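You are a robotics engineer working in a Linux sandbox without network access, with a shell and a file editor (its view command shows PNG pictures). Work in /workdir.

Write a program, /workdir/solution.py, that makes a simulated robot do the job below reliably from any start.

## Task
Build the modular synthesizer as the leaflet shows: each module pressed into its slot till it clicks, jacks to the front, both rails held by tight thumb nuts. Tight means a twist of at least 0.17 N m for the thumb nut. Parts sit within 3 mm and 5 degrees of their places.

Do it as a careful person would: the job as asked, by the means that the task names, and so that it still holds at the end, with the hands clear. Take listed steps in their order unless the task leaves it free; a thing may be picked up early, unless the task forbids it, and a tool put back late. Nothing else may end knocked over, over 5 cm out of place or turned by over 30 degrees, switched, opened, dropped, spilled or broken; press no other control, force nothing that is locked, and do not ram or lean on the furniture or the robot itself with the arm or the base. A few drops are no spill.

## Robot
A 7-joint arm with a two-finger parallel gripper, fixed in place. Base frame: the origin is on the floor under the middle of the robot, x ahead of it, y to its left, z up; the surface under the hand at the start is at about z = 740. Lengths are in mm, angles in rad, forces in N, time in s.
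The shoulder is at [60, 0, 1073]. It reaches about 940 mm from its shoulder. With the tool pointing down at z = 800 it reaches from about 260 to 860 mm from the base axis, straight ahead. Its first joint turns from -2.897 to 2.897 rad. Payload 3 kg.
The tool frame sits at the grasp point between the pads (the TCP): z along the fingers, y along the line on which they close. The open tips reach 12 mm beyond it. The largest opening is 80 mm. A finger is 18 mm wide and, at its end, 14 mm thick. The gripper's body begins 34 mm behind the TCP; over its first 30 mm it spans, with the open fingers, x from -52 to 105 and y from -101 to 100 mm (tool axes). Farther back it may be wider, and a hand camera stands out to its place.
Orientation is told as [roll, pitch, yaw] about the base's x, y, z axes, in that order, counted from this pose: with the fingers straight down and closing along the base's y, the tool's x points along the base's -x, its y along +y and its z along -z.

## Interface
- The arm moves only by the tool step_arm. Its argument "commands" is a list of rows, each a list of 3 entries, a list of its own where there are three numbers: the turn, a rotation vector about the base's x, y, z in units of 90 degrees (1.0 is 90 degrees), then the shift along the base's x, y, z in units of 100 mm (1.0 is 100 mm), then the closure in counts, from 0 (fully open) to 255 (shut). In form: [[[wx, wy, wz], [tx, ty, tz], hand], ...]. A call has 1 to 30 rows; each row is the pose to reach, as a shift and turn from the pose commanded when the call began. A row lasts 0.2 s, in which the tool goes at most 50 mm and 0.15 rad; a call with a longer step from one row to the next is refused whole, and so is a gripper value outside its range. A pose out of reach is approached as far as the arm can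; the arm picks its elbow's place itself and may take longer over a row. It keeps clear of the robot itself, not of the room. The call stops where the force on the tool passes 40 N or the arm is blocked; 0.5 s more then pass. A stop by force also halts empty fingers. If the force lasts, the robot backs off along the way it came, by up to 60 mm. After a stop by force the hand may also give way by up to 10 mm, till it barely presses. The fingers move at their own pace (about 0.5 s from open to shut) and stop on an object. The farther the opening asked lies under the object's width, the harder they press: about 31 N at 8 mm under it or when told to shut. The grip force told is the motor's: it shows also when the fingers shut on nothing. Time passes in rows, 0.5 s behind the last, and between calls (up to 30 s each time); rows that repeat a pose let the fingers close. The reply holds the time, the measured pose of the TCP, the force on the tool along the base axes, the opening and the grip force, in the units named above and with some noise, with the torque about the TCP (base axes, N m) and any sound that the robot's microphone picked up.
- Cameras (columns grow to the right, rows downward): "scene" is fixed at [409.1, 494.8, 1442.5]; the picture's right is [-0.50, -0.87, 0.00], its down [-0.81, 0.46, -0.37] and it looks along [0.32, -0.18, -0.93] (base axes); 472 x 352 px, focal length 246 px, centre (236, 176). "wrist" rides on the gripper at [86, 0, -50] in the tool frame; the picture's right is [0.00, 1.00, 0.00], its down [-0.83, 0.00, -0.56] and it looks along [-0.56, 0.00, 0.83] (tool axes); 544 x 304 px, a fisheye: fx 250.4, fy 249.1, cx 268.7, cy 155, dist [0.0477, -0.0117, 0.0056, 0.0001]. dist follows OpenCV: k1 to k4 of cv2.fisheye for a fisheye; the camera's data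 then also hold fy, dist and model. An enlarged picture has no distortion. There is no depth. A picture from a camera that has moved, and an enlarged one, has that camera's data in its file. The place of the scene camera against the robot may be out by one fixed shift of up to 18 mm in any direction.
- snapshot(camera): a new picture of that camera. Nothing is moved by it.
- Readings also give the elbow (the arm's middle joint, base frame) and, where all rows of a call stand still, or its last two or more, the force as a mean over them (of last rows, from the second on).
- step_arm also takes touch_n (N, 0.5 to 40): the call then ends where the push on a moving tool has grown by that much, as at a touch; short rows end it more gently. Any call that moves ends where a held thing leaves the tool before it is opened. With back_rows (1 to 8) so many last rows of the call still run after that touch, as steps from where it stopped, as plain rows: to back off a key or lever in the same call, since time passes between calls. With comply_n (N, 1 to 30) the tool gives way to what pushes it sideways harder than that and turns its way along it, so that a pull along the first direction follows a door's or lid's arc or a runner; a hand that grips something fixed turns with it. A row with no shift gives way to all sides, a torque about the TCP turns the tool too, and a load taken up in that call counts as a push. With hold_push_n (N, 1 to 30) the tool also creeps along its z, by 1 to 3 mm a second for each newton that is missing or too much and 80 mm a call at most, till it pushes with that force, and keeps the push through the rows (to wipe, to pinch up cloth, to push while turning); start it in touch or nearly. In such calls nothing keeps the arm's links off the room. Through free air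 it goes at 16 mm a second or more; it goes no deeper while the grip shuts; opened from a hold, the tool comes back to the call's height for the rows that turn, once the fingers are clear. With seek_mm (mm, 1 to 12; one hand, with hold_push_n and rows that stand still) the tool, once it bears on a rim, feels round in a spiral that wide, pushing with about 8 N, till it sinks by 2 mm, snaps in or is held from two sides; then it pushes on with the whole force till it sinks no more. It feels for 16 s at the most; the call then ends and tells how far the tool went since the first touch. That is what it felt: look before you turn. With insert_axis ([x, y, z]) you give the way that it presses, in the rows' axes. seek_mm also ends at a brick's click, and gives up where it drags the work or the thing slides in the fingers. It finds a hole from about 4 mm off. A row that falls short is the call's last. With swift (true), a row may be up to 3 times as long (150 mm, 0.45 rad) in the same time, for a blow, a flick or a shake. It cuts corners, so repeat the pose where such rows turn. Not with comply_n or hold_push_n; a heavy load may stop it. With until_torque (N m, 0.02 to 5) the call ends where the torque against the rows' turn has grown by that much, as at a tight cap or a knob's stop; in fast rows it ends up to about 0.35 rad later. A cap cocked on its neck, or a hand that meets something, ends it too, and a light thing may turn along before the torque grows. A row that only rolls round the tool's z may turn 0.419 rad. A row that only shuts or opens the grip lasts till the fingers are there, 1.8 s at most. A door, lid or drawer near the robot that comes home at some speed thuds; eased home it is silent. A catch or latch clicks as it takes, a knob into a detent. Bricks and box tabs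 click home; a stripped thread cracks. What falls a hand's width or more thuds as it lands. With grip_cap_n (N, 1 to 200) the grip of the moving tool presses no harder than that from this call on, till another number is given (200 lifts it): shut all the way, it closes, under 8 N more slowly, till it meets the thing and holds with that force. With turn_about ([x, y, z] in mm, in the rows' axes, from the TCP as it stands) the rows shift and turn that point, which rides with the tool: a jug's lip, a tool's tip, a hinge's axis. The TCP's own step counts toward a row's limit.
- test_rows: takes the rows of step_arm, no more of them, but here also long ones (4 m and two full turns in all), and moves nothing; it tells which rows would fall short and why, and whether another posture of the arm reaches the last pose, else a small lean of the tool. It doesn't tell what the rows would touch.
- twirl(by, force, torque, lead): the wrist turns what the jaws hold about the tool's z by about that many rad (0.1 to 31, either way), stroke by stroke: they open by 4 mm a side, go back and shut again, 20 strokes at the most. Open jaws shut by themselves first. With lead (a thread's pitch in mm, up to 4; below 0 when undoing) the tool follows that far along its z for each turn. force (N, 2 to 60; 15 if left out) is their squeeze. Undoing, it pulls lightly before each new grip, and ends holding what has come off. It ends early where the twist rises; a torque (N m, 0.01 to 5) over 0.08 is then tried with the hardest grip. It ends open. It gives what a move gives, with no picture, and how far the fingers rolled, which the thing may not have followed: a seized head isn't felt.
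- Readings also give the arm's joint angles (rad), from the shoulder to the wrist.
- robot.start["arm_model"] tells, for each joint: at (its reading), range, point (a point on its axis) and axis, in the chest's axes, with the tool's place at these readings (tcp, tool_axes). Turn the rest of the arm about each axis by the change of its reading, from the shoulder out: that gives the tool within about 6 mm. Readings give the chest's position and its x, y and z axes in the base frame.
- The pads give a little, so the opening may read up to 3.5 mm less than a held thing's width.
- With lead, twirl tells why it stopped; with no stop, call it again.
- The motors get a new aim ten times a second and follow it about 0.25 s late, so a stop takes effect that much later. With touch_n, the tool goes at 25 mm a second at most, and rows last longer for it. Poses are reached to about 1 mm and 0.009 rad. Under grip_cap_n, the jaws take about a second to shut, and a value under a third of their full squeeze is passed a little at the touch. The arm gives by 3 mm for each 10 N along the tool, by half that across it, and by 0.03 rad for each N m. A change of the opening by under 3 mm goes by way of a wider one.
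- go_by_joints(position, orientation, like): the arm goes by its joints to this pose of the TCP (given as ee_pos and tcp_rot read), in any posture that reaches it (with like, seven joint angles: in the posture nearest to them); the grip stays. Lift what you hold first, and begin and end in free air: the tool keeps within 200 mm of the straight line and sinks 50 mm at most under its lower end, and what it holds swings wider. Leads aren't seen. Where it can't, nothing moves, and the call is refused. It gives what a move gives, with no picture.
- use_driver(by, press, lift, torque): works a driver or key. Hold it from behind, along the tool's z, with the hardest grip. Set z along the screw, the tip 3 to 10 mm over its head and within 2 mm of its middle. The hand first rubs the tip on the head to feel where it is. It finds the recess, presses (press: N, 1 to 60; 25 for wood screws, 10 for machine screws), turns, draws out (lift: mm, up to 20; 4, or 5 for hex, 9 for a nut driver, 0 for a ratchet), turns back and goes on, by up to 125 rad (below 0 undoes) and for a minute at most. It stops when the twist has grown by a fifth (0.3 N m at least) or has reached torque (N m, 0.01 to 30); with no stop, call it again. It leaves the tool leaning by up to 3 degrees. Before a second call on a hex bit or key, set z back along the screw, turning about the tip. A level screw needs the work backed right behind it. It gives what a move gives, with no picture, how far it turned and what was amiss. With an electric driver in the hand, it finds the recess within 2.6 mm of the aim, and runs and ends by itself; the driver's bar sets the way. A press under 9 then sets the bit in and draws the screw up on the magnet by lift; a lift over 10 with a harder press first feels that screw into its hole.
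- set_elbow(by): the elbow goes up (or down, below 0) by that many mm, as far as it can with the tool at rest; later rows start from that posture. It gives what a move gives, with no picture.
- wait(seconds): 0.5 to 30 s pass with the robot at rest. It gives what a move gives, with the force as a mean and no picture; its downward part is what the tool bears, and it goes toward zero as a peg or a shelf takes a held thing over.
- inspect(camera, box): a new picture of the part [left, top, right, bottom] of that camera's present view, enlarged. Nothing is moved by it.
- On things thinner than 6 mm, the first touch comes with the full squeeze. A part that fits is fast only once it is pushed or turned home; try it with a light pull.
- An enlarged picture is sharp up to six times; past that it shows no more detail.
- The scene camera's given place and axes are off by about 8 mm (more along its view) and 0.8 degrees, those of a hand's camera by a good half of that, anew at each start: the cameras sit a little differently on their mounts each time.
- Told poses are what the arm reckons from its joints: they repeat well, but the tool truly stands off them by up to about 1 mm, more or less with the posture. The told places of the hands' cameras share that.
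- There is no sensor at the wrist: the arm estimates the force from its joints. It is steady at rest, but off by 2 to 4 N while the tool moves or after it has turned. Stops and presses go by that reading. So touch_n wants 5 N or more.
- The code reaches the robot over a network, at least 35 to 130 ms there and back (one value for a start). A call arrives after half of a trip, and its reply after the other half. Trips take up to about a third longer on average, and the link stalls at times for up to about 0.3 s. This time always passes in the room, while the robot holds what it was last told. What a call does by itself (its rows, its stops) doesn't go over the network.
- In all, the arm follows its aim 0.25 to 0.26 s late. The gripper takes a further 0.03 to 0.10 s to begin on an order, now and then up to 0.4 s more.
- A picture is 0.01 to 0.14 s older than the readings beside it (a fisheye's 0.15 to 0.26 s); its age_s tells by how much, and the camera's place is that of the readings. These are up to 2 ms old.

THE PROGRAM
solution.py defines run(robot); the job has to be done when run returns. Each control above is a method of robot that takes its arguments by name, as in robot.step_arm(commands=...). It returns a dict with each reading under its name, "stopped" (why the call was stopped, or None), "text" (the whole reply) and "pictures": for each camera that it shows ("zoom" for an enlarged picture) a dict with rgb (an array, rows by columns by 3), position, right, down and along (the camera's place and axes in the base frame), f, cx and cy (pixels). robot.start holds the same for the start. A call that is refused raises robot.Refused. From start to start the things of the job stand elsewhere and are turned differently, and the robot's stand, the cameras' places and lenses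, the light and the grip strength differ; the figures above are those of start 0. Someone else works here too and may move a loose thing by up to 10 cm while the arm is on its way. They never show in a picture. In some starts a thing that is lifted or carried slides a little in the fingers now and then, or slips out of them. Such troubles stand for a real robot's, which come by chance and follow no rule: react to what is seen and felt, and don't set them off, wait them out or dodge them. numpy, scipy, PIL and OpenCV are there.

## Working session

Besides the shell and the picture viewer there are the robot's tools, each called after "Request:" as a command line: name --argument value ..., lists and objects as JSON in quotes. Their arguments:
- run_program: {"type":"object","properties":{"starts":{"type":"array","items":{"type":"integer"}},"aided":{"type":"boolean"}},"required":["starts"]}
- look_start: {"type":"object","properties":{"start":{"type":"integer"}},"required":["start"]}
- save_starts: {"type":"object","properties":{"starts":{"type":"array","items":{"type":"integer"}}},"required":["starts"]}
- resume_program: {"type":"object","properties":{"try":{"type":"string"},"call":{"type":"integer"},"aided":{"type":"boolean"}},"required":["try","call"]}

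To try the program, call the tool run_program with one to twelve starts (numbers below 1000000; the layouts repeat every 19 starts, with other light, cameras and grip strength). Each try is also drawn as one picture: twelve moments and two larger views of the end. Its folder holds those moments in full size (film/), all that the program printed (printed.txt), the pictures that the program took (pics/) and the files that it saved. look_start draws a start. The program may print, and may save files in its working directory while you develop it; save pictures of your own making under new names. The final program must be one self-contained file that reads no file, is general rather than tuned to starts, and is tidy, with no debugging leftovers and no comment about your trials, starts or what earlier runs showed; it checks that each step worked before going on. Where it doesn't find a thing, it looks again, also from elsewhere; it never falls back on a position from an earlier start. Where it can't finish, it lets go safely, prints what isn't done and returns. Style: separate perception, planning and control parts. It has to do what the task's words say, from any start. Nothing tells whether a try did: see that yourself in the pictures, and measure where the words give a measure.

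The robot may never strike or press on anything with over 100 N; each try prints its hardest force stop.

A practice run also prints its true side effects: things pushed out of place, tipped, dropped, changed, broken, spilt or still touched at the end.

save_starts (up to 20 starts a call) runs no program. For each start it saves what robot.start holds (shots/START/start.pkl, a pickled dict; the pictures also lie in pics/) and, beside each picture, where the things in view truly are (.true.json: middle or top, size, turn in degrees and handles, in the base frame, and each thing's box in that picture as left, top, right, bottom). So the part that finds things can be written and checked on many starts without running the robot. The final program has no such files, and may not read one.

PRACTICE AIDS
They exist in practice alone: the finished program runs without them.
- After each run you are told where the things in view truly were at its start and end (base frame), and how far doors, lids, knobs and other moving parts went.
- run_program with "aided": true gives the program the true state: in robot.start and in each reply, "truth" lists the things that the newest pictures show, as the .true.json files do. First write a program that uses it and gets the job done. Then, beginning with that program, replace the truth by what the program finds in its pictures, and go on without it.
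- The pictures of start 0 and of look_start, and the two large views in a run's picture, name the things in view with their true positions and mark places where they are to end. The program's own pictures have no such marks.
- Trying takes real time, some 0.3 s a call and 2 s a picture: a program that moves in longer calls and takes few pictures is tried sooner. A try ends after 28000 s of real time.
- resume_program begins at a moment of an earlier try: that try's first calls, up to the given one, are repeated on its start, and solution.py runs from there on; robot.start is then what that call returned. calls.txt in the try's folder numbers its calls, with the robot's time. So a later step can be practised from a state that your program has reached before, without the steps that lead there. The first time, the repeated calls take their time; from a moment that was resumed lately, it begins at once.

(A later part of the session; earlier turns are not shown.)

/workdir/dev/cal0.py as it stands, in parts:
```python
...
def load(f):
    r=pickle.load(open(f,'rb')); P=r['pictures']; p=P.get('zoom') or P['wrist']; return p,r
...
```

Request:
run_program --starts '[27,40,60,62]' --aided true

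```text
start 27: the program ran to its end; ended at 801 s after 395 calls; force stops 0; side effects: none; picture: runs/022_start27/film.png
truly, at the start (base frame, mm): clamp rail middle [606.0, -40.0, 766.0], turned -90.0 degrees; clamp rail middle [558.0, -40.0, 766.0], turned -90.0 degrees; oscillator module middle [700.0, -301.0, 786.0], turned -95.0 degrees; noise module middle [680.0, 290.0, 786.0], turned -90.0 degrees; filter module middle [680.0, 225.0, 786.0], turned -90.0 degrees; envelope module middle [680.0, 160.0, 786.0], turned -90.0 degrees; delay module middle [680.0, -370.0, 786.0], turned -90.0 degrees; output module middle [680.0, -240.0, 786.0], turned -90.0 degrees; thumb nut middle [811.0, 215.0, 760.0], turned 3.0 degrees; thumb nut middle [809.0, 160.0, 760.0], turned 114.0 degrees; thumb nut middle [795.0, -240.0, 760.0], turned -90.0 degrees; thumb nut middle [795.0, -310.0, 760.0], turned -90.0 degrees
truly, at the end (base frame, mm): clamp rail middle [798.0, -40.0, 811.0], turned -90.0 degrees; clamp rail middle [665.0, -39.0, 811.0], turned -90.0 degrees; oscillator module middle [732.0, 58.0, 794.0], turned -90.0 degrees; noise module middle [731.0, 19.0, 794.0], turned -90.0 degrees; filter module middle [731.0, -20.0, 794.0], turned -90.0 degrees; envelope module middle [731.0, -59.0, 794.0], turned -90.0 degrees; delay module middle [731.0, -98.0, 794.0], turned -90.0 degrees; output module middle [731.0, -137.0, 794.0], turned -90.0 degrees; thumb nut middle [666.0, 89.0, 821.0], turned -27.0 degrees; thumb nut middle [797.0, -168.0, 821.0], turned -122.0 degrees; thumb nut middle [665.0, -167.0, 821.0], turned -121.0 degrees; module case middle [731.0, -39.0, 790.0], turned -90.0 degrees; grey kit board middle [680.0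, -40.0, 753.0], turned -90.0 degrees; synthesizer leaflet middle [963.0, -96.0, 873.0], turned -88.0 degrees
The synthesizer is built.

start 40: the program ran to its end; ended at 451 s after 1090 calls; force stops 0; side effects: none; picture: runs/022_start40/film.png
truly, at the start (base frame, mm): clamp rail middle [606.0, 160.0, 766.0], turned -90.0 degrees; clamp rail middle [558.0, 160.0, 766.0], turned -90.0 degrees; oscillator module middle [680.0, -105.0, 786.0], turned -90.0 degrees; noise module middle [680.0, 490.0, 786.0], turned -90.0 degrees; filter module middle [680.0, 425.0, 786.0], turned -90.0 degrees; envelope module middle [686.0, 342.0, 786.0], turned -98.0 degrees; delay module middle [680.0, -170.0, 786.0], turned -90.0 degrees; output module middle [680.0, -40.0, 786.0], turned -90.0 degrees; thumb nut middle [778.0, 428.0, 760.0], turned 71.0 degrees; thumb nut middle [795.0, -40.0, 760.0], turned -90.0 degrees; thumb nut middle [795.0, -110.0, 760.0], turned -90.0 degrees
truly, at the end (base frame, mm): clamp rail middle [798.0, 161.0, 811.0], turned 90.0 degrees; clamp rail middle [666.0, 160.0, 811.0], turned -90.0 degrees; oscillator module middle [732.0, 258.0, 794.0], turned -90.0 degrees; noise module middle [732.0, 219.0, 794.0], turned -90.0 degrees; filter module middle [732.0, 180.0, 794.0], turned -90.0 degrees; envelope module middle [732.0, 141.0, 794.0], turned -90.0 degrees; delay module middle [732.0, 102.0, 794.0], turned -90.0 degrees; output module middle [732.0, 63.0, 794.0], turned -90.0 degrees; thumb nut middle [778.0, 428.0, 760.0], turned 71.0 degrees; thumb nut middle [795.0, 360.0, 760.0], turned -90.0 degrees; thumb nut middle [795.0, -40.0, 760.0], turned -90.0 degrees; thumb nut middle [795.0, -110.0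, 760.0], turned -90.0 degrees; module case middle [732.0, 160.0, 790.0], turned -90.0 degrees; synthesizer leaflet middle [958.0, 170.0, 873.0], turned -93.0 degrees; grey kit board middle [680.0, 160.0, 753.0], turned -90.0 degrees; yellow t-shirt middle [650.0, 694.0, 775.0], its own corners (two of the hem, then the upper outer ends) [[645.0, 613.0, 742.0], [627.0, 689.0, 741.0], [748.0, 710.0, 741.0], [577.0, 633.0, 743.0]], the middle of its top edge [702.0, 786.0, 742.0], 17% lying open
back left nut: the hand cannot get at the nut
back left nut: the hand cannot get at the nut
back left nut: the hand cannot get at the nut
back left nut: the hand cannot get at the nut
back left nut: the hand cannot get at the nut
back left nut: the hand cannot get at the nut
back left nut: the hand cannot get at the nut
back left nut: the hand cannot get at the nut
back left nut: the hand cannot get at the nut
Not done: back left nut, tightening the back left nut, front left nut, tightening the front left nut, back right nut, tightening the back right nut, front right nut, tightening the front right nut

start 60: the program ran to its end; ended at 905 s after 784 calls; force stops 0; side effects: none; picture: runs/022_start60/film.png
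truly, at the start (base frame, mm): clamp rail middle [506.0, 260.0, 766.0], turned -90.0 degrees; clamp rail middle [458.0, 260.0, 766.0], turned -90.0 degrees; oscillator module middle [580.0, -5.0, 786.0], turned -90.0 degrees; noise module middle [580.0, 590.0, 786.0], turned -90.0 degrees; filter module middle [580.0, 525.0, 786.0], turned -90.0 degrees; envelope module middle [580.0, 460.0, 786.0], turned -90.0 degrees; delay module middle [580.0, -70.0, 786.0], turned -90.0 degrees; output module middle [580.0, 60.0, 786.0], turned -90.0 degrees; thumb nut middle [690.0, 538.0, 760.0], turned 158.0 degrees; thumb nut middle [695.0, 460.0, 760.0], turned -90.0 degrees; thumb nut middle [695.0, 60.0, 760.0], turned -90.0 degrees; thumb nut middle [685.0, 7.0, 760.0], turned 126.0 degrees
truly, at the end (base frame, mm): clamp rail middle [699.0, 260.0, 811.0], turned -90.0 degrees; clamp rail middle [566.0, 259.0, 811.0], turned -90.0 degrees; oscillator module middle [632.0, 357.0, 794.0], turned -90.0 degrees; noise module middle [632.0, 318.0, 794.0], turned -90.0 degrees; filter module middle [632.0, 279.0, 794.0], turned -90.0 degrees; envelope module middle [632.0, 240.0, 794.0], turned -90.0 degrees; delay module middle [632.0, 201.0, 794.0], turned -90.0 degrees; output module middle [632.0, 162.0, 794.0], turned -90.0 degrees; thumb nut middle [566.0, 388.0, 821.0], turned 127.0 degrees; thumb nut middle [698.0, 388.0, 821.0], turned -113.0 degrees; thumb nut middle [698.0, 132.0, 821.0], turned -113.0 degrees; thumb nut middle [566.0, 132.0, 821.0], turned 119.0 degrees; module case middle [632.0, 260.0, 790.0], turned -90.0 degrees; grey kit board middle [580.0, 260.0, 753.0], turned -90.0 degrees; synthesizer leaflet middle [857.0, 357.0, 873.0], turned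 -91.0 degrees
filter module: the part has slipped out of the fingers
front left nut: the hand cannot get at the nut
front left nut: the hand cannot get at the nut
front left nut: the hand cannot get at the nut
front right nut: the part has slipped out of the fingers
The synthesizer is built.

start 62: the program ran to its end; ended at 849 s after 435 calls; force stops 0; side effects: none; picture: runs/022_start62/film.png
truly, at the start (base frame, mm): clamp rail middle [556.0, -90.0, 766.0], turned -90.0 degrees; clamp rail middle [508.0, -90.0, 766.0], turned -90.0 degrees; oscillator module middle [630.0, -355.0, 786.0], turned -90.0 degrees; noise module middle [630.0, 240.0, 786.0], turned -90.0 degrees; filter module middle [630.0, 175.0, 786.0], turned -90.0 degrees; envelope module middle [630.0, 110.0, 786.0], turned -90.0 degrees; delay module middle [630.0, -420.0, 786.0], turned -90.0 degrees; output module middle [630.0, -290.0, 786.0], turned -90.0 degrees; thumb nut middle [745.0, 180.0, 760.0], turned -90.0 degrees; thumb nut middle [745.0, 110.0, 760.0], turned -90.0 degrees; thumb nut middle [748.0, -300.0, 760.0], turned -90.0 degrees; thumb nut middle [745.0, -360.0, 760.0], turned -90.0 degrees
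truly, at the end (base frame, mm): clamp rail middle [748.0, -90.0, 811.0], turned -90.0 degrees; clamp rail middle [615.0, -90.0, 811.0], turned -90.0 degrees; oscillator module middle [681.0, 7.0, 794.0], turned -90.0 degrees; noise module middle [681.0, -32.0, 794.0], turned -90.0 degrees; filter module middle [681.0, -71.0, 794.0], turned -90.0 degrees; envelope module middle [681.0, -110.0, 794.0], turned -90.0 degrees; delay module middle [681.0, -149.0, 794.0], turned -90.0 degrees; output module middle [681.0, -188.0, 794.0], turned -90.0 degrees; thumb nut middle [615.0, 38.0, 821.0], turned -117.0 degrees; thumb nut middle [747.0, 38.0, 821.0], turned -116.0 degrees; thumb nut middle [747.0, -218.0, 821.0], turned -119.0 degrees; thumb nut middle [615.0, -218.0, 821.0], turned -131.0 degrees; module case middle [681.0, -90.0, 790.0], turned -90.0 degrees; grey kit board middle [630.0, -90.0, 753.0], turned -90.0 degrees; synthesizer leaflet middle [913.0, -31.0, 873.0], turned -94.0 degrees
filter module: the part has slipped out of the fingers
The synthesizer is built.
```

```bash
cd /workdir && grep -v '^[0-9]* t[0-9]*    \.' runs/022_start27/log.txt | cut -c1-190 | head -150
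```

```text
0 t0 ===== finding the kit
21 t20 survey [-1.53  1.4   0.2  -0.47 -0.1   0.1 ] [731.99 -40.2  753.46   0.     0.    -0.13] 0.72
21 t20 found filter [680.88 224.8  784.89] 0.0 0.8 True
21 t20 found noise [681.09 289.62 785.13] 0.0 0.73 True
21 t20 found envelope [680.93 159.51 784.41] 0.0 0.72 True
21 t20 found nut [809.22 159.37 759.97] 0.0 0.74 True
21 t20 found nut [811.59 214.23 759.98] 0.0 0.72 True
21 t20 found output [ 679.84 -239.84  784.92] 0.0 0.81 True
21 t20 found oscillator [ 699.99 -300.84  784.27] 0.0 0.77 True
21 t20 found delay [ 679.45 -369.88  784.9 ] 0.0 0.7 True
21 t20 found nut [ 794.34 -309.82  759.96] 0.0 0.79 True
21 t20 found nut [ 794.36 -240.05  760.04] 0.0 0.69 True
21 t20 found rail [558.01 -39.47 765.29] 0.0 0.91 True
21 t20 found rail [606.22 -39.67 765.26] 0.0 0.86 True
21 t20 found nut [ 793.89 -239.96  759.96] 0.0 0.58 False
21 t20 ===== oscillator module
24 t34 turned 0.61
24 t34 confirm oscillator [ 700.46 -300.95  784.04] [ 0.46 -0.11 -0.24  0.   -0.   -0.09] 0.79 | err [ 0.46  0.05 -1.96] yaw -95.0 tilt 0
25 t34 take oscillator [ 700.46 -300.95  813.44   -0.09    0.     -0.  ] 34.0 0.0
28 t38 still [-0.13 -0.54  0.57  0.14  0.01  0.05] 0.76
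33 t47 held oscillator [-0.79 -1.17  1.51 -1.27  0.23  0.02] 0.63 | err [ 0.7  -0.85 -0.75] yaw -90.0 tilt 1
33 t47 case [731.71 -40.32 753.23] [-0.27 -0.13 -0.22  0.    0.   -0.11] 0.79
41 t61 pressed oscillator 1.77
46 t65 sits oscillator [ 0.19  0.17  0.07  0.   -0.   -0.05] 0.77 | err [ 0.31 -0.65 -0.8 ] yaw -90.0 tilt 0
46 t65 case [731.79 -40.   753.18] [ 0.08  0.32 -0.05  0.    0.   -0.06] 0.76
46 t65 ===== noise module
49 t68 turned 0.63
49 t68 confirm noise [680.63 289.72 784.88] [-0.47  0.1  -0.24  0.   -0.   -0.15] 0.75 | err [ 0.63 -0.28 -1.12] yaw -90.0 tilt 0
50 t68 take noise [680.63 289.72 814.28  -0.01   0.     0.  ] 34.0 0.0
53 t70 still [ 0.14  0.12 -0.28  0.05  0.08  0.2 ] 0.77
57 t79 held noise [ 0.05 -0.48  0.39 -0.57  0.13  0.29] 0.65 | err [ 0.15 -0.51 -1.13] yaw -90.0 tilt 0
57 t79 case [731.78 -40.08 753.04] [-0.01 -0.08 -0.14  0.    0.   -0.02] 0.69
65 t93 pressed noise 2.66
70 t96 sits noise [-0.08 -0.09  0.66  0.   -0.    0.35] 0.62 | err [ 0.03 -0.67 -0.4 ] yaw -90.0 tilt 0
70 t96 case [731.97 -40.13 753.17] [ 0.19 -0.06  0.12  0.    0.    0.02] 0.77
70 t96 ===== filter module
73 t99 turned 0.64
73 t99 confirm filter [680.89 224.07 784.92] [ 0.01 -0.73  0.03  0.    0.    0.01] 0.8 | err [ 0.89 -0.93 -1.08] yaw -90.0 tilt 0
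74 t99 take filter [680.89 224.07 814.32  -0.     0.     0.  ] 34.0 0.0
77 t103 still [-0.36  0.65  0.15 -0.05  0.04  0.11] 0.78
81 t112 held filter [-0.62  0.66  0.23  0.36  0.1  -0.11] 0.61 | err [ 0.43 -0.1  -0.66] yaw -90.0 tilt 0
81 t112 case [732.27 -40.15 753.15] [ 0.3  -0.02 -0.02  0.   -0.    0.07] 0.74
89 t126 pressed filter 1.65
94 t129 sits filter [ 0.05 -0.16  1.09  0.   -0.    0.06] 0.83 | err [ 0.4  -0.81  0.13] yaw -90.0 tilt 0
94 t129 case [732.41 -40.31 753.6 ] [ 0.14 -0.16  0.46  0.   -0.    0.1 ] 0.78
94 t129 ===== envelope module
97 t132 turned 0.6
97 t132 confirm envelope [680.3  159.71 784.98] [-0.64  0.2   0.57 -0.    0.   -0.19] 0.76 | err [ 0.3  -0.29 -1.02] yaw -90.0 tilt 0
98 t132 take envelope [680.3  159.71 814.38  -0.01   0.     0.  ] 34.0 0.0
101 t135 still [ 0.22  0.16 -0.07  0.1  -0.06  0.16] 0.75
105 t143 held envelope [ 0.54 -0.53 -0.13 -0.85 -0.06  0.01] 0.62 | err [ 0.62  0.1  -0.95] yaw -90.0 tilt 1
105 t143 case [732.37 -39.64 753.16] [-0.03  0.68 -0.44  0.    0.   -0.11] 0.75
113 t157 pressed envelope 1.44
118 t161 sits envelope [-0.16 -0.21  0.26  0.   -0.    0.06] 0.7 | err [ 0.14 -0.35 -0.68] yaw -90.0 tilt 0
118 t161 case [732.24 -39.79 752.98] [-0.14 -0.15 -0.18  0.   -0.   -0.  ] 0.78
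118 t161 ===== delay module
121 t164 turned 0.59
121 t164 confirm delay [ 679.77 -369.95  784.99] [ 0.32 -0.08  0.09  0.    0.   -0.43] 0.74 | err [-0.23  0.05 -1.01] yaw -90.0 tilt 0
122 t164 take delay [ 679.77 -369.95  814.39   -0.01    0.      0.  ] 34.0 0.0
125 t168 still [ 0.36 -0.14 -0.57 -0.1   0.09  0.21] 0.78
129 t177 held delay [ 0.52 -0.4   0.65 -0.81 -0.23 -0.18] 0.67 | err [ 0.5  -0.31 -0.57] yaw -90.0 tilt 1
129 t177 case [732.39 -40.21 753.27] [ 0.15 -0.42  0.29  0.   -0.   -0.  ] 0.71
137 t191 pressed delay 1.63
142 t194 sits delay [ 0.61  0.07  0.42  0.   -0.   -0.07] 0.77 | err [ 0.76 -0.64 -0.41] yaw -90.0 tilt 0
142 t194 case [732.78 -40.33 753.62] [ 0.39 -0.12  0.35  0.   -0.    0.04] 0.75
142 t194 ===== output module
145 t196 turned 0.61
145 t196 confirm output [ 680.15 -240.05  784.95] [ 0.3  -0.21  0.03 -0.   -0.   -0.09] 0.76 | err [ 0.15 -0.05 -1.05] yaw -90.0 tilt 0
146 t196 take output [ 680.15 -240.05  814.35   -0.      0.     -0.  ] 34.0 0.0
149 t199 still [ 0.1  -0.17  0.15  0.04 -0.02  0.07] 0.74
153 t206 held output [ 0.07 -0.43  0.38 -0.56  0.08  0.28] 0.67 | err [ 0.48 -0.12 -0.18] yaw -90.0 tilt 1
153 t206 case [732.67 -40.23 753.55] [-0.11  0.1  -0.07  0.    0.    0.06] 0.78
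161 t220 pressed output 1.95
166 t224 sits output [-0.21  0.1   0.2   0.    0.    0.03] 0.85 | err [ 0.22 -0.63 -0.35] yaw -90.0 tilt 0
166 t224 case [732.71 -39.58 753.38] [ 0.04  0.65 -0.17  0.    0.   -0.21] 0.73
166 t224 ===== back rail
169 t226 confirm rail [605.82 -39.24 765.19] [-0.4   0.43 -0.07  0.    0.   -0.  ] 0.91 | err [-0.18  0.76 -0.81] yaw -90.0 tilt 0
169 t226 case [732.07 -39.25 753.13] [-0.64  0.33 -0.25 -0.    0.    0.09] 0.65
170 t226 take rail [605.46 -39.24 774.68   1.57  -0.    -0.04] 30.0 0.01
173 t232 still [ 0.63 -0.15  0.09 -0.04  0.01  0.01] 0.75
185 t250 sits rail [-0.12 -0.31 -0.13 -0.   -0.    0.15] 0.67 | err [-0.05  0.15 -1.4 ] yaw -90.0 tilt 0
185 t250 case [731.53 -39.11 753.56] [-0.54  0.14  0.43 -0.   -0.    0.23] 0.66
185 t250 ===== back rail
189 t258 pressed oscillator 1.24
193 t265 pressed noise 1.14
197 t272 pressed filter 1.24
201 t278 pressed envelope 1.24
205 t285 pressed delay 1.14
209 t292 pressed output 1.24
210 t294 ===== front rail
214 t297 confirm rail [557.5  -39.58 765.25] [-0.5  -0.11 -0.04  0.   -0.    0.01] 0.92 | err [-0.5   0.42 -0.75] yaw -90.0 tilt 0
214 t297 case [731.35 -39.75 753.48] [-0.19 -0.65 -0.08  0.    0.   -0.08] 0.63
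215 t297 take rail [557.5  -39.58 774.75   1.57   0.     0.  ] 30.0 0.0
218 t303 still [ 0.78 -0.05 -0.19  0.04  0.03  0.01] 0.75
230 t321 sits rail [ 0.17  0.17 -0.47  0.   -0.    0.2 ] 0.77 | err [-0.48  0.53 -1.4 ] yaw -90.0 tilt 0
230 t321 case [731.64 -39.21 753.45] [ 0.3   0.55 -0.03 -0.    0.    0.04] 0.66
230 t321 ===== back left nut
233 t324 confirm nut [809.39 159.9  760.62] [ 0.16  0.53  0.66  0.   -0.    0.01] 0.7 | err [ 0.39 -0.1   0.62] yaw 114.0 tilt 0
234 t324 take nut [809.39 159.9  768.42   0.52   0.    -0.  ] 38.4 0.02
237 t327 still [-1.24 -0.6   1.    0.16  0.04 -0.  ] 0.74
241 t333 held nut [-0.15  0.25  0.13  0.47 -0.31 -0.  ] 0.76 | err [ 0.41 -0.44 -0.35] yaw 114.0 tilt 0
241 t333 case [732.03 -39.93 753.38] [ 0.38 -0.72 -0.07 -0.    0.   -0.08] 0.68
243 t336 SEEK 5.07
247 t344 sits nut [-0.76 -0.07  0.47  0.   -0.   -0.  ] 0.72 | err [-0.42 -0.17  0.15] yaw 113.0 tilt 0
247 t344 ===== tightening the back left nut
249 t347 nut [ 0.23 -0.43  6.41] 0.74 | err [ 0.25 -0.47  0.47] yaw 113.0 tilt 0
266 t424 probe | err [ 0.02 -1.04  6.26] yaw 83.0 tilt 0
269 t438 nut [ 1.16 -0.63  1.12] 0.72 | err [ 1.18 -1.67  1.17] yaw 83.0 tilt 0
269 t438 ===== front left nut
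272 t440    unreachable would fall short: row 3 (row 3: the arm is stretched; short by 10.0 mm and 0.122 rad; no clear posture reaches the last pose from here; it does with t
275 t444 confirm nut [811.34 215.06 760.3 ] [-0.25  0.83  0.32 -0.   -0.    0.01] 0.67 | err [0.34 0.06 0.3 ] yaw 3.0 tilt 0
276 t444 take nut [811.34 215.06 768.1    0.    -0.    -0.  ] 38.4 0.0
279 t449 still [-1.64 -0.35  1.1   0.04 -0.02 -0.  ] 0.74
283 t456 held nut [-1.13  0.24  0.66  0.21 -0.14  0.  ] 0.78 | err [-1.02 -0.68  0.46] yaw 3.0 tilt 0
283 t456 case [732.32 -39.32 753.4 ] [ 0.29  0.61  0.02 -0.    0.    0.02] 0.6
288 t461 sits nut [-0.42  0.02  0.73  0.   -0.    0.  ] 0.69 | err [-0.83 -0.16  0.43] yaw 3.0 tilt 0
288 t461 ===== tightening the front left nut
290 t466 nut [ 1.18 -0.1   5.94] 0.76 | err [-0.25 -0.38  0.29] yaw 3.0 tilt 0
307 t541 probe | err [ 0.57 -0.29  6.56] yaw -27.0 tilt 0
310 t554 nut [ 0.34 -0.22  0.37] 0.73 | err [ 0.91 -0.51  0.73] yaw -27.0 tilt 0
310 t554 ===== back right nut
315 t561 confirm nut [ 795.04 -239.93  760.42] [ 0.68  0.12  0.38 -0.   -0.    0.  ] 0.7 | err [0.04 0.07 0.42] yaw -90.0 tilt 0
316 t561 take nut [ 795.04 -239.93  768.22   -0.79   -0.     -0.  ] 38.4 0.02
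319 t566 still [-1.62  0.52  0.76 -0.07 -0.11  0.  ] 0.75
323 t571 held nut [-0.09  0.24  0.55 -0.03 -0.8   0.  ] 0.72 | err [-0.45 -0.07  0.57] yaw -90.0 tilt 0
323 t571 case [731.86 -38.86 753.46] [-0.46  0.46  0.07 -0.   -0.   -0.1 ] 0.57
325 t574 SEEK 5.11
329 t582 sits nut [-0.83 -0.4   0.45 -0.   -0.    0.  ] 0.68 | err [-0.47 -0.52  0.22] yaw -90.0 tilt 0
329 t582 ===== tightening the back right nut
331 t587 nut [ 0.61 -0.49  6.34] 0.76 | err [ 0.17 -1.14  0.73] yaw -90.0 tilt 0
348 t663 probe | err [-0.44 -0.65  6.58] yaw -122.0 tilt 0
351 t676 nut [ 0.64 -1.12  0.86] 0.68 | err [ 0.2  -1.77  1.24] yaw -122.0 tilt 0
351 t676 ===== front right nut
354 t678    unreachable would fall short: row 3 (row 3: the arm is stretched; short by 36.0 mm and 0.384 rad; no clear posture reaches the last pose from here; it does with t
355 t678    unreachable would fall short: row 3 (row 3: the arm is stretched; short by 17.0 mm and 0.175 rad; no clear posture reaches the last pose from here; it does with t
358 t682 confirm nut [ 794.99 -310.14  760.15] [ 0.65 -0.32  0.19 -0.   -0.    0.  ] 0.75 | err [-0.01 -0.14  0.15] yaw -90.0 tilt 0
359 t682 take nut [ 794.99 -310.14  767.95   -0.      0.     -0.  ] 38.4 0.0
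362 t686 still [-1.87 -0.08  0.59  0.15 -0.17  0.  ] 0.76
366 t693 held nut [-0.84  0.25  0.87  0.08 -0.45 -0.  ] 0.76 | err [-0.61 -0.67  0.02] yaw -90.0 tilt 0
366 t693 case [731.77 -39.33 753.49] [-0.09 -0.47  0.03 -0.   -0.    0.04] 0.62
368 t696 SEEK 4.84
372 t704 sits nut [-0.99 -0.22  0.28  0.   -0.   -0.  ] 0.72 | err [-0.62 -0.34  0.07] yaw -90.0 tilt 0
372 t704 ===== tightening the front right nut
374 t708 nut [ 1.02 -0.44  6.4 ] 0.81 | err [ 0.28 -0.75  0.53] yaw -90.0 tilt 0
391 t785 probe | err [-0.74 -0.3   6.32] yaw -121.0 tilt 0
394 t799 nut [ 0.52 -1.8   1.61] 0.73 | err [-0.22 -2.11  1.73] yaw -121.0 tilt 0
```

```bash
cd /workdir && grep -v '^[0-9]* t[0-9]*    \.' runs/022_start40/log.txt | cut -c1-220 | awk '/back left nut/{f=1} f' | head -30
```

```text
210 t284 ===== back left nut
211 t284    unreachable would fall short: row 2 (row 2: the arm is stretched; short by 55.0 mm and 0.0 rad; no clear posture reaches the last pose from here)
212 t284    unreachable would fall short: row 2 (row 2: the arm is stretched; short by 38.0 mm and 0.0 rad; no clear posture reaches the last pose from here; it does with the
213 t284    unreachable would fall short: row 2 (row 2: the arm is stretched; short by 26.0 mm and 0.0 rad; no clear posture reaches the last pose from here; it does with the
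216 t288 confirm nut [794.58 360.42 760.4 ] [-0.05 -0.9  -0.01 -0.   -0.    0.02] 0.66 | err [-0.42  0.42  0.4 ] yaw -90.0 tilt 0
217 t288    unreachable would fall short: row 1, 2, 3, 4 (row 1: the arm is stretched; short by 13.0 mm and 0.14 rad; another posture of the arm reaches the last pose)
218 t288    unreachable would fall short: row 1, 2, 3, 4 (row 1: the arm is stretched; short by 13.0 mm and 0.14 rad; another posture of the arm reaches the last pose)
219 t288    unreachable would fall short: row 1, 2, 3, 4 (row 1: the arm is stretched; short by 13.0 mm and 0.14 rad; another posture of the arm reaches the last pose)
220 t288    unreachable would fall short: row 1, 2, 3, 4 (row 1: the arm is stretched; short by 13.0 mm and 0.14 rad; another posture of the arm reaches the last pose)
221 t288    unreachable would fall short: row 1, 2, 3, 4 (row 1: the arm is stretched; short by 72.0 mm and 0.541 rad; no clear posture reaches the last pose from here; it do
222 t288    unreachable would fall short: row 1, 2, 3, 4 (row 1: the arm is stretched; short by 72.0 mm and 0.541 rad; no clear posture reaches the last pose from here; it do
223 t288    unreachable would fall short: row 1, 2, 3, 4, 5 (row 1: the arm is stretched; short by 34.0 mm and 0.367 rad; no clear posture reaches the last pose from here; it
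224 t288    unreachable would fall short: row 1, 2, 3, 4, 5 (row 1: the arm is stretched; short by 34.0 mm and 0.367 rad; no clear posture reaches the last pose from here; it
225 t288    unreachable would fall short: row 1, 2, 3 (row 1: the arm is stretched; short by 5.0 mm and 0.07 rad; another posture of the arm reaches the last pose)
226 t288    unreachable would fall short: row 1, 2, 3 (row 1: the arm is stretched; short by 5.0 mm and 0.07 rad; another posture of the arm reaches the last pose)
227 t288    unreachable would fall short: row 1, 2, 3, 4 (row 1: the arm is stretched; short by 19.0 mm and 0.332 rad; another posture of the arm reaches the last pose)
228 t288    unreachable would fall short: row 1, 2, 3, 4 (row 1: the arm is stretched; short by 19.0 mm and 0.332 rad; another posture of the arm reaches the last pose)
229 t288    unreachable would fall short: row 2, 3, 4 (row 2: the arm is stretched; short by 20.0 mm and 0.541 rad; another posture of the arm reaches the last pose)
230 t288    unreachable would fall short: row 2, 3, 4, 5 (row 2: the arm is stretched; short by 20.0 mm and 0.541 rad; no clear posture reaches the last pose from here; it do
231 t288    unreachable would fall short: row 1, 2, 3, 4 (row 1: the arm is stretched; short by 72.0 mm and 0.541 rad; no clear posture reaches the last pose from here; it do
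232 t288    unreachable would fall short: row 1, 2, 3, 4 (row 1: the arm is stretched; short by 72.0 mm and 0.541 rad; no clear posture reaches the last pose from here; it do
233 t288    unreachable would fall short: row 1, 2, 3, 4, 5 (row 1: the arm is stretched; short by 34.0 mm and 0.367 rad; no clear posture reaches the last pose from here; it
234 t288    unreachable would fall short: row 1, 2, 3, 4, 5 (row 1: the arm is stretched; short by 34.0 mm and 0.367 rad; no clear posture reaches the last pose from here; it
235 t288    unreachable would fall short: row 1, 2, 3 (row 1: the arm is stretched; short by 5.0 mm and 0.07 rad; another posture of the arm reaches the last pose)
236 t288    unreachable would fall short: row 1, 2, 3 (row 1: the arm is stretched; short by 5.0 mm and 0.07 rad; another posture of the arm reaches the last pose)
237 t288    unreachable would fall short: row 1, 2, 3, 4 (row 1: the arm is stretched; short by 19.0 mm and 0.332 rad; another posture of the arm reaches the last pose)
238 t288    unreachable would fall short: row 1, 2, 3, 4 (row 1: the arm is stretched; short by 19.0 mm and 0.332 rad; another posture of the arm reaches the last pose)
239 t288    unreachable would fall short: row 2, 3, 4 (row 2: the arm is stretched; short by 22.0 mm and 0.611 rad; another posture of the arm reaches the last pose)
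240 t288    unreachable would fall short: row 2, 3, 4, 5 (row 2: the arm is stretched; short by 21.0 mm and 0.559 rad; no clear posture reaches the last pose from here; it do
241 t288    unreachable would fall short: row 1, 2, 3, 4, 5 (row 1: the arm is stretched; short by 37.0 mm and 0.332 rad; no clear posture reaches the last pose from here)
```

```bash
cd /workdir && grep -n -i 'reach' /tmp/src_v1/*.py | cut -c1-200; python3 - <<'E'
import pickle,numpy as np
for s in (0,2,5,7):
    d=pickle.load(open(f'shots/{s}/start.pkl','rb'))
    print(s,{k:v for k,v in d.items() if k not in('pictures','text','arm_model','truth')})
    if s in (0,5): print(d['arm_model'])
E
```

```text
/tmp/src_v1/30_vision.py:67:    def edges_across(self, pixels, normals, reach):
/tmp/src_v1/30_vision.py:69:        steps = np.arange(-reach - 1, reach + 2.0)
/tmp/src_v1/30_vision.py:120:def edge_evidence(shape, frame, view, others, reach):
/tmp/src_v1/30_vision.py:129:    return (np.c_[gain, np.cross(points - frame[:3, 3], gain)], *view.edges_across(pixels, normals, reach))
/tmp/src_v1/50_control.py:71:        """Takes out the small error with which a pose is reached."""
/tmp/src_v1/50_control.py:91:    def can_reach(self, *goals):
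/tmp/src_v1/60_task.py:26:        """A picture from the first of the poses that is clear and in reach, as a list of one or none."""
/tmp/src_v1/60_task.py:28:            if suits_wrist(tool) and hand_room(tool, self.arm.gap, self.bench.things()) > 12 and self.arm.can_reach(tool):
/tmp/src_v1/60_task.py:137:            if self.arm.can_reach(grip.tool @ pose(-Z * 30), grip.tool, shifted(goal @ grip.hold, Z * 60), goal @ grip.hold):
/tmp/src_v1/60_task.py:230:                             and arm.can_reach(self.aim(place))), None)
/tmp/src_v1/60_task.py:349:        opening, reach = NUT_WIDTH + 8, Z * (FINGERTIP + 2.5)
/tmp/src_v1/60_task.py:350:        low, high = turning_range(seat[:3, 3] + reach, opening, bench.things(nut))
/tmp/src_v1/60_task.py:352:        self.go(hand_pose(nut.frame[:3, 3] + reach + Z * 20, high))
/tmp/src_v1/60_task.py:355:            around = hand_pose(nut.frame[:3, 3] + reach, high)
0 {'stopped': None, 'time_s': 0.0, 'ee_pos': [314.4, 395.8, 1075.9], 'tcp_rot': [0.0, 0.0, 0.0], 'contact_force': [0.0, 0.0, 0.0], 'ft_torque': [0.0, 0.0, 0.0], 'finger_gap': 80.0, 'grasp_force': 0.0, 'joint angles': [1.121, -0.234, -0.115, 2.318, -0.03, 1.058, 1.023], 'elbow': [71.0, 2.1, 1399.0], 'chest position': [-0.1, 0.0, 1073.1], 'chest axes': [[1.0, 0.0, 0.0], [0.0, 1.0, 0.0], [0.0, 0.0, 1.0]]}
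{'at': [1.12033, -0.2344, -0.11484, 2.31692, -0.02985, 1.05732, 1.02259], 'range': [[-2.86234, 2.86234], [-1.72788, 1.72788], [-2.86234, 2.86234], [0.10472, 3.03687], [-2.86234, 2.86234], [-0.57596, 3.12414], [-3.64774, 2.07694]], 'point': [[60.0, 0.0, 0.0], [60.0, 0.0, 0.0], [28.0, -66.1, 307.4], [71.3, 1.6, 326.4], [268.6, 320.5, 209.8], [268.6, 320.5, 209.8], [314.4, 395.7, 102.8]], 'axis': [[0.0, 0.0, 1.0], [-0.9002, 0.4355, 0.0], [-0.1012, -0.2091, 0.9726], [-0.8457, 0.5329, 0.0266], [0.4534, 0.744, -0.4908], [-0.8537, 0.5207, 0.0007], [-0.0003, 0.0008, -1.0]], 'slides': [False, False, False, False, False, False, False], 'tcp': [314.3, 395.8, 2.8], 'tool_axes': [[-1.0, -0.0006, 0.0003], [-0.0006, 1.0, 0.0008], [-0.0003, 0.0008, -1.0]]}
2 {'stopped': None, 'time_s': 0.0, 'ee_pos': [501.7, 191.2, 1105.0], 'tcp_rot': [0.0, -0.002, 0.0], 'contact_force': [0.0, 0.0, 0.0], 'ft_torque': [0.0, 0.0, 0.0], 'finger_gap': 79.9, 'grasp_force': 0.0, 'joint angles': [0.403, -0.225, 0.005, 2.232, 0.002, 1.133, 0.407], 'elbow': [68.9, 4.1, 1398.9], 'chest position': [-0.2, -0.0, 1072.9], 'chest axes': [[1.0, 0.0, 0.0], [0.0, 1.0, 0.0], [0.0, 0.0, 1.0]]}
5 {'stopped': None, 'time_s': 0.0, 'ee_pos': [321.6, -234.6, 1062.6], 'tcp_rot': [0.0, 0.0, 0.0], 'contact_force': [0.0, 0.0, 0.0], 'ft_torque': [0.0, 0.0, 0.0], 'finger_gap': 80.1, 'grasp_force': 0.1, 'joint angles': [-0.571, -0.618, -0.152, 2.674, -0.098, 1.082, -0.648], 'elbow': [-45.1, 52.0, 1377.9], 'chest position': [0.0, -0.1, 1072.8], 'chest axes': [[1.0, 0.0, 0.0], [0.0, 1.0, 0.0], [0.0, 0.0, 1.0]]}
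{'at': [-0.5702, -0.6175, -0.15115, 2.67472, -0.09844, 1.08141, -0.64752], 'range': [[-2.86234, 2.86234], [-1.72788, 1.72788], [-2.86234, 2.86234], [0.10472, 3.03687], [-2.86234, 2.86234], [-0.57596, 3.12414], [-3.64774, 2.07694]], 'point': [[60.0, 0.0, 0.0], [60.0, 0.0, 0.0], [-94.0, 98.8, 257.6], [-44.8, 52.4, 304.9], [251.5, -181.6, 196.7], [251.5, -181.6, 196.7], [321.7, -234.7, 89.6]], 'axis': [[0.0, 0.0, 1.0], [0.5398, 0.8418, 0.0], [-0.4874, 0.3126, 0.8153], [0.637, 0.766, 0.0872], [0.7041, -0.532, -0.4704], [0.603, 0.7977, 0.0004], [0.0, 0.0005, -1.0]], 'slides': [False, False, False, False, False, False, False], 'tcp': [321.7, -234.6, -10.4], 'tool_axes': [[-1.0, -0.0002, 0.0], [-0.0002, 1.0, 0.0005], [0.0, 0.0005, -1.0]]}
7 {'stopped': None, 'time_s': 0.0, 'ee_pos': [423.2, 166.2, 1104.5], 'tcp_rot': [0.0, 0.0, 0.0], 'contact_force': [0.0, 0.0, 0.0], 'ft_torque': [0.0, 0.0, 0.0], 'finger_gap': 80.1, 'grasp_force': 0.1, 'joint angles': [0.428, -0.482, 0.002, 2.468, 0.0, 1.154, 0.429], 'elbow': [-6.7, -30.2, 1391.0], 'chest position': [-0.1, 0.1, 1072.9], 'chest axes': [[1.0, 0.0, 0.0], [0.0, 1.0, 0.0], [0.0, 0.0, 1.0]]}
```

```bash
cd /workdir && grep -v '^[0-9]* t[0-9]*    \.' runs/022_start60/log.txt | grep -v 'unreachable\| case \|turned' | cut -c1-170 | awk '/filter module/{f=1} /envelope module/{f=0} /front left nut/{f=1} f' | head -90; grep -c unreachable runs/022_start60/log.txt; grep -n 'pop' runs/022_*/log.txt | cut -c1-250
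```

```text
72 t99 ===== filter module
75 t101 confirm filter [580.01 525.58 784.8 ] [-0.86  0.07 -0.6   0.    0.    0.13] 0.78 | err [ 0.01  0.58 -1.2 ] yaw -90.0 tilt 0
76 t101 take filter [580.01 525.58 814.2    0.     0.     0.  ] 34.0 0.0
79 t104 still [ 1.61 -1.3  -0.91  0.13 -0.47  0.05] 0.77
82 t111 SETBACK the part has slipped out of the fingers
84 t114 RESYNC [-2.2   3.   -0.02  0.   -0.11  0.46]
85 t115 ===== filter module
89 t118 found filter [586.68 500.67 785.32] 0.0 0.8 True
92 t121 confirm filter [587.02 500.26 785.12] [ 0.35 -0.4  -0.2  -0.    0.    0.13] 0.79 | err [ 1.02  0.26 -0.88] yaw -90.0 tilt 0
93 t121 take filter [587.02 500.26 814.52   0.52  -0.     0.  ] 34.0 0.04
96 t125 still [-0.02 -0.02  0.1  -0.05 -0.09  0.01] 0.73
100 t132 held filter [-0.04 -0.01 -4.82  0.41 -0.05 -2.56] 0.65 | err [ 0.16 -0.24 -0.1 ] yaw -93.0 tilt 0
108 t146 pressed filter 1.79
113 t150 sits filter [-0.1  -0.04  0.63 -0.    0.   -0.17] 0.81 | err [ 0.15 -0.29 -0.16] yaw -90.0 tilt 0
301 t491 ===== front left nut
310 t498 confirm nut [690.15 538.32 760.05] [-1.28 -0.29  0.17 -0.   -0.   -0.  ] 0.69 | err [0.15 0.32 0.05] yaw 158.0 tilt 0
390 t498 SETBACK the hand cannot get at the nut
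391 t506 ===== front left nut
403 t507 found nut [692.28 539.63 759.95] 0.0 0.71 True
410 t509 confirm nut [689.94 537.81 760.  ] [-2.34 -1.82  0.05  0.    0.   -0.  ] 0.7 | err [-0.06 -0.19 -0.  ] yaw 158.0 tilt 0
490 t509 SETBACK the hand cannot get at the nut
491 t517 ===== front left nut
503 t519 found nut [691.21 539.23 759.98] 0.0 0.7 True
510 t520 confirm nut [689.99 538.27 759.98] [-1.22 -0.96 -0.01  0.    0.   -0.01] 0.71 | err [-0.01  0.27 -0.02] yaw 158.0 tilt 0
590 t520 SETBACK the hand cannot get at the nut
591 t529 ===== front left nut
603 t531 found nut [691.65 539.15 759.96] 0.0 0.7 True
610 t532 confirm nut [689.61 537.52 759.97] [-2.03 -1.64  0.01 -0.    0.   -0.01] 0.69 | err [-0.39 -0.48 -0.03] yaw 158.0 tilt 0
649 t532 take nut [689.61 537.52 769.32  -0.    -0.    -0.2 ] 38.4 0.08
652 t538 still [-1.06  0.29 -0.17 -0.04  0.01 -0.  ] 0.78
656 t545 held nut [-0.33  0.08  1.14 -0.52 -0.42 -0.01] 0.68 | err [-0.75  0.04  0.41] yaw 158.0 tilt 1
658 t548 SEEK 4.33
662 t556 sits nut [-0.76  0.04  0.04  0.   -0.   -0.  ] 0.68 | err [ 0.25  0.54 -0.18] yaw 165.0 tilt 0
662 t556 ===== tightening the front left nut
665 t563 nut [1.09 0.14 6.09] 0.73 | err [ 1.36  0.47 -0.1 ] yaw 165.0 tilt 0
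682 t638 probe | err [0.27 0.33 6.01] yaw 128.0 tilt 0
685 t653 nut [0.51 0.19 0.37] 0.65 | err [1.78 0.51 0.18] yaw 127.0 tilt 0
685 t653 ===== back right nut
690 t660 confirm nut [695.57  60.31 760.38] [ 0.01 -0.34  0.56  0.    0.   -0.01] 0.75 | err [0.57 0.31 0.38] yaw -90.0 tilt 0
691 t660 take nut [695.57  60.31 768.18   1.31   0.     0.  ] 38.4 0.04
694 t666 still [ 0.93 -1.22  0.74  0.1   0.04  0.  ] 0.73
698 t671 held nut [ 0.3  -0.67 -1.63  0.47 -0.04 -0.  ] 0.71 | err [ 0.46 -0.46  0.55] yaw -90.0 tilt 0
700 t674 SEEK 5.08
704 t681 sits nut [ 0.52 -0.73  0.22  0.   -0.    0.  ] 0.77 | err [ 0.7  -0.51  0.09] yaw -90.0 tilt 0
704 t681 ===== tightening the back right nut
706 t683 nut [0.9  0.63 6.51] 0.68 | err [ 1.19 -0.18  0.26] yaw -90.0 tilt 0
723 t759 probe | err [0.29 0.19 5.95] yaw -113.0 tilt 0
726 t771 nut [ 1.29 -1.41  1.79] 0.67 | err [ 1.58 -1.22  1.54] yaw -113.0 tilt 0
726 t771 ===== front right nut
731 t778 confirm nut [685.58   7.13 760.41] [-0.03 -0.55  0.58 -0.    0.   -0.  ] 0.75 | err [0.58 0.13 0.41] yaw 126.0 tilt 0
732 t778 take nut [685.58   7.13 768.21  -0.    -0.     0.  ] 38.4 0.0
735 t781 still [-1.37  0.19  0.5  -0.17 -0.23 -0.  ] 0.71
738 t787 SETBACK the part has slipped out of the fingers
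740 t790 ===== front right nut
743 t793 RESYNC [-0.31 -1.88 -0.28 -0.11 -0.11 -0.18]
745 t794 found nut [687.09   6.93 760.1 ] 0.0 0.76 True
748 t796 confirm nut [686.16   6.28 760.34] [-0.93 -0.65  0.24  0.    0.    0.  ] 0.76 | err [ 0.16 -0.72  0.34] yaw 148.0 tilt 0
749 t796 take nut [686.16   6.28 768.14   0.    -0.     0.  ] 38.4 0.0
752 t799 still [-0.58  0.46  0.88 -0.18 -0.11 -0.  ] 0.73
756 t805 held nut [-0.21  0.16  0.61 -0.3  -0.2   0.  ] 0.74 | err [-0.89  0.59  0.25] yaw 148.0 tilt 0
761 t811 sits nut [-0.74  0.03  0.28 -0.   -0.   -0.  ] 0.73 | err [-0.33  0.15  0.23] yaw 144.0 tilt 0
761 t811 ===== tightening the front right nut
763 t815 nut [ 0.31 -0.17  6.27] 0.76 | err [ 1.04 -0.02  0.22] yaw 144.0 tilt 0
780 t890 probe | err [0.73 0.15 6.15] yaw 119.0 tilt 0
783 t903 nut [ 0.94 -1.    0.92] 0.64 | err [ 1.67 -0.84  0.87] yaw 119.0 tilt 0
322
runs/022_start27/log.txt:200:179 t242    . [798.5, -39.0, 824.9] [-0.04, 0.0, 1.565] F [0.13, 0.04, -0.53] Tz -0.12 g 20.5 0.0 heard: pop
runs/022_start60/log.txt:237:207 t280    . [698.3, 260.6, 824.4] [0.0, -0.016, 1.569] F [-0.53, -0.82, 0.1] Tz 0.02 g 20.5 0.0 heard: pop, pop
runs/022_start62/log.txt:232:219 t301    . [748.6, -89.5, 824.2] [-0.04, 0.005, 1.569] F [1.0, -0.76, 0.25] Tz 0.05 g 20.4 0.2 heard: pop
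```

```bash
cd /workdir && sed -n 192,232p runs/022_start27/log.txt | cut -c1-230; sed -n 230,262p runs/022_start60/log.txt | cut -c1-200 | grep -v ' case \|pressed'
```

```text
171 t228    . [666.2, -40.0, 987.6] [-0.003, 0.3, -0.007] F [0.29, 0.78, -1.19] Tz -0.02 g 30.0 0.0
172 t232    . [604.7, -38.9, 804.9] [-0.04, 0.0, 1.565] F [4.5, 4.1, 1.6] Tz -0.21 g 30.0 0.1
173 t232 still [ 0.63 -0.15  0.09 -0.04  0.01  0.01] 0.75
174 t234    . [605.1, -38.7, 774.6] [-0.04, 0.0, 1.565] F [-0.6, -0.1, 0.9] Tz -0.06 g 30.0 0.0
175 t235    . [605.1, -38.7, 774.9] [-0.04, 0.0, 1.565] F [0.0, -0.13, 1.45] Tz -0.1 g 15.5 36.9
176 t239    . [797.4, -38.5, 848.3] [-0.04, 0.0, 1.565] F [-1.0, -0.9, -1.3] Tz 0.04 g 15.5 37.3
177 t240    . [797.5, -38.5, 844.9] [-0.04, 0.0, 1.565] F [0.4, 0.7, 1.0] Tz 0.02 g 15.5 37.3
178 t241    . [798.5, -38.9, 824.6] [-0.038, 0.0, 1.565] F [-0.8, -0.1, -0.7] Tz -0.01 g 15.5 36.8
179 t242    . [798.5, -39.0, 824.9] [-0.04, 0.0, 1.565] F [0.13, 0.04, -0.53] Tz -0.12 g 20.5 0.0 heard: pop
180 t244    . [796.6, -38.6, 850.8] [-0.04, 0.0, 1.565] F [0.7, 0.2, -0.7] Tz -0.05 g 20.5 0.0
181 t244    . [796.6, -38.4, 863.4] [-0.038, 0.0, 1.565] F [0.6, 0.6, -1.4] Tz -0.07 g 20.5 0.1
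182 t246    . [796.6, -38.4, 863.5] [-0.04, 0.0, 1.565] F [0.88, 0.51, -1.43] Tz -0.07 g 80.0 0.1
184 t250    . [772.4, -39.6, 1020.9] [-0.002, 0.101, -0.002] F [-3.6, -3.7, -2.8] Tz 0.01 g 80.0 0.0
185 t250 sits rail [-0.12 -0.31 -0.13 -0.   -0.    0.15] 0.67 | err [-0.05  0.15 -1.4 ] yaw -90.0 tilt 0
185 t250 case [731.53 -39.11 753.56] [-0.54  0.14  0.43 -0.   -0.    0.23] 0.66
185 t250 ===== back rail
186 t252    . [731.7, 58.7, 848.9] [0.002, -0.002, 0.002] F [-2.8, -3.6, -1.4] Tz 0.18 g 80.0 0.2
187 t254    . [731.7, 58.8, 849.0] [0.002, -0.002, 0.002] F [-3.02, -3.53, -1.57] Tz 0.28 g 0.0 28.4
188 t255    . [731.4, 58.5, 838.4] [0.0, -0.002, 0.002] F [0.3, 1.8, -0.8] Tz -0.13 g 0.0 28.4 stopped in row 5: the force on the tool changed by as much as was asked; the commanded pose now lies on the row's line, as far along as
189 t258    . [731.3, 58.5, 838.4] [0.002, -0.002, 0.002] F [0.1, 1.3, -0.9] Tz -0.12 g 0.0 28.8
189 t258 pressed oscillator 1.24
190 t259    . [731.5, 58.8, 867.2] [0.002, -0.002, 0.002] F [-1.7, 0.1, -0.8] Tz -0.13 g 0.0 28.9
191 t261    . [732.1, 19.6, 849.0] [0.002, -0.002, 0.002] F [0.5, 0.8, -0.9] Tz -0.17 g 0.0 28.9
192 t262    . [731.7, 19.7, 838.3] [0.0, 0.0, 0.002] F [-1.9, -0.1, 1.0] Tz 0.0 g 0.0 29.2 stopped in row 5: the force on the tool changed by as much as was asked; the commanded pose now lies on the row's line, as far along as the
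193 t265    . [731.7, 19.8, 838.3] [0.002, -0.002, 0.002] F [-0.5, 0.3, -0.3] Tz -0.07 g 0.0 28.9
193 t265 pressed noise 1.14
194 t266    . [731.5, 19.8, 867.0] [0.002, -0.002, 0.002] F [-0.1, 0.5, -0.1] Tz 0.02 g 0.0 28.9
195 t268    . [731.1, -19.4, 849.3] [0.002, -0.002, 0.002] F [-0.1, 0.1, 0.2] Tz -0.03 g 0.0 28.8
196 t269    . [731.7, -19.6, 838.4] [0.002, -0.002, 0.002] F [0.0, 0.2, 0.7] Tz 0.19 g 0.0 28.6 heard: snap stopped in row 5: the force on the tool changed by as much as was asked; the commanded pose now lies on the row's line, as
197 t272    . [731.6, -19.6, 838.4] [0.002, -0.002, 0.002] F [0.1, 0.4, 0.9] Tz 0.14 g 0.0 28.8
197 t272 pressed filter 1.24
198 t273    . [731.7, -19.5, 866.5] [0.0, -0.002, 0.002] F [-0.6, -0.2, -1.2] Tz 0.07 g 0.0 28.5
199 t274    . [731.7, -58.9, 849.3] [0.002, -0.002, 0.0] F [0.0, -0.5, -0.1] Tz 0.05 g 0.0 28.6
200 t276    . [731.7, -58.5, 838.4] [0.002, 0.0, 0.002] F [-0.5, -0.7, 1.1] Tz -0.03 g 0.0 28.5 stopped in row 5: the force on the tool changed by as much as was asked; the commanded pose now lies on the row's line, as far along a
201 t278    . [731.7, -58.5, 838.4] [0.002, -0.002, 0.002] F [-0.2, -0.2, 1.6] Tz -0.02 g 0.0 29.1
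201 t278 pressed envelope 1.24
202 t280    . [731.9, -58.8, 867.4] [0.0, -0.002, 0.002] F [-0.4, 0.9, -0.6] Tz 0.04 g 0.0 29.1
203 t281    . [731.4, -97.8, 848.6] [0.002, -0.002, 0.002] F [-1.7, 0.0, 0.4] Tz 0.01 g 0.0 28.4
204 t283    . [731.8, -98.0, 838.3] [0.002, -0.002, 0.002] F [2.1, 0.7, 2.1] Tz 0.01 g 0.0 28.5 stopped in row 5: the force on the tool changed by as much as was asked; the commanded pose now lies on the row's line, as far along a
205 t285    . [731.7, -98.0, 838.3] [0.002, -0.002, 0.002] F [1.7, 0.8, 1.7] Tz -0.11 g 0.0 29.1
205 t285 pressed delay 1.14
201 t269    . [506.9, 260.4, 774.7] [-0.007, 0.0, 1.569] F [0.61, 1.28, -0.36] Tz 0.05 g 15.7 25.3
202 t272    . [699.5, 260.8, 848.1] [-0.005, 0.0, 1.569] F [-0.1, -0.2, -1.8] Tz -0.04 g 15.7 24.9
203 t273    . [699.4, 260.8, 844.3] [-0.005, 0.0, 1.569] F [-0.3, 0.2, -0.4] Tz 0.11 g 15.7 24.7
204 t275    . [699.1, 260.7, 838.9] [-0.005, 0.0, 1.569] F [-1.6, -0.6, 0.5] Tz 0.13 g 15.7 25.4 stopped in row 4: the force on the tool changed by as much as was asked; the commanded pose now lies on
204 t275 SEEK 19.66
205 t278    . [698.4, 260.5, 819.3] [0.0, -0.014, 1.569] F [-0.27, -0.6, 1.64] Tz -0.09 g 15.7 25.0 the tool went since the first touch: [-0.6, -0.3, -19.3] stopped in row 3: it sank and bears again, 
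206 t279    . [698.2, 260.3, 824.3] [0.0, -0.016, 1.569] F [-0.2, -1.7, -2.2] Tz -0.05 g 15.7 25.3
207 t280    . [698.3, 260.6, 824.4] [0.0, -0.016, 1.569] F [-0.53, -0.82, 0.1] Tz 0.02 g 20.5 0.0 heard: pop, pop
208 t282    . [698.6, 260.5, 850.9] [-0.002, -0.016, 1.569] F [-0.5, -0.7, -1.3] Tz -0.03 g 20.5 0.2
209 t282    . [698.2, 260.5, 863.5] [0.0, -0.016, 1.569] F [-0.6, -1.0, 0.4] Tz 0.03 g 20.5 0.1
210 t284    . [698.2, 260.5, 863.5] [0.0, -0.016, 1.569] F [-0.6, -0.99, 0.22] Tz 0.04 g 79.9 0.1
212 t287    . [673.1, 260.8, 1020.8] [-0.004, 0.105, -0.002] F [-1.2, -0.6, -3.8] Tz 0.25 g 79.9 0.1
213 t287 sits rail [-2.39 -0.44 -1.03  0.   -0.   -0.35] 0.63 | err [-0.93  0.65 -1.98] yaw -90.0 tilt 0
213 t287 ===== back rail
214 t290    . [631.2, 358.7, 849.0] [-0.005, 0.0, -0.005] F [-0.6, 1.2, -4.2] Tz 0.24 g 79.9 0.1
215 t291    . [631.2, 358.7, 849.0] [-0.005, 0.0, -0.005] F [-0.46, 0.97, -4.49] Tz 0.24 g 0.0 19.4
216 t293    . [631.2, 358.7, 838.5] [-0.005, 0.0, -0.005] F [-0.5, -0.7, 3.5] Tz 0.16 g 0.0 19.7 stopped in row 5: the force on the tool changed by as much as was asked; the commanded pose now lies on
217 t295    . [631.2, 358.8, 838.5] [-0.005, 0.0, -0.005] F [0.4, -0.5, 2.3] Tz 0.13 g 0.0 19.4
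218 t296    . [631.1, 359.0, 866.9] [-0.003, 0.0, -0.005] F [-1.1, -0.8, 0.7] Tz 0.01 g 0.0 19.3
219 t298    . [630.6, 319.7, 849.6] [-0.005, 0.0, -0.005] F [1.2, -0.5, 1.8] Tz -0.02 g 0.0 19.8
220 t299    . [630.6, 320.3, 838.7] [-0.005, 0.0, -0.005] F [-2.0, 0.1, 0.3] Tz 0.19 g 0.0 19.6 stopped in row 5: the force on the tool changed by as much as was asked; the commanded pose now lies on 
221 t302    . [630.5, 320.3, 838.7] [-0.005, 0.0, -0.005] F [-2.0, 0.6, -0.1] Tz 0.17 g 0.0 19.6
222 t303    . [630.5, 320.1, 866.5] [-0.003, 0.0, -0.005] F [-1.9, 0.1, 0.0] Tz -0.03 g 0.0 19.8
223 t304    . [630.6, 280.6, 849.2] [-0.005, 0.0, -0.005] F [-1.2, 0.4, -1.2] Tz -0.02 g 0.0 19.4
224 t306    . [631.4, 281.3, 838.7] [-0.003, 0.0, -0.005] F [-0.5, 0.1, -0.1] Tz 0.03 g 0.0 19.8 heard: snap stopped in row 5: the force on the tool changed by as much as was asked; the commanded pose
225 t309    . [631.4, 281.3, 838.6] [-0.005, 0.0, -0.005] F [-0.7, -0.4, 0.1] Tz 0.02 g 0.0 19.5
226 t310    . [630.7, 281.2, 866.9] [-0.005, 0.0, -0.005] F [-0.4, 0.8, 0.7] Tz -0.12 g 0.0 20.0
227 t311    . [631.1, 242.1, 848.5] [-0.005, 0.0, -0.005] F [-0.1, -0.1, 0.7] Tz 0.11 g 0.0 19.6
228 t313    . [631.3, 242.2, 838.7] [-0.005, 0.0, -0.005] F [-1.3, -1.2, 0.3] Tz -0.02 g 0.0 19.3 heard: snap stopped in row 5: the force on the tool changed by as much as was asked; the commanded pos
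```

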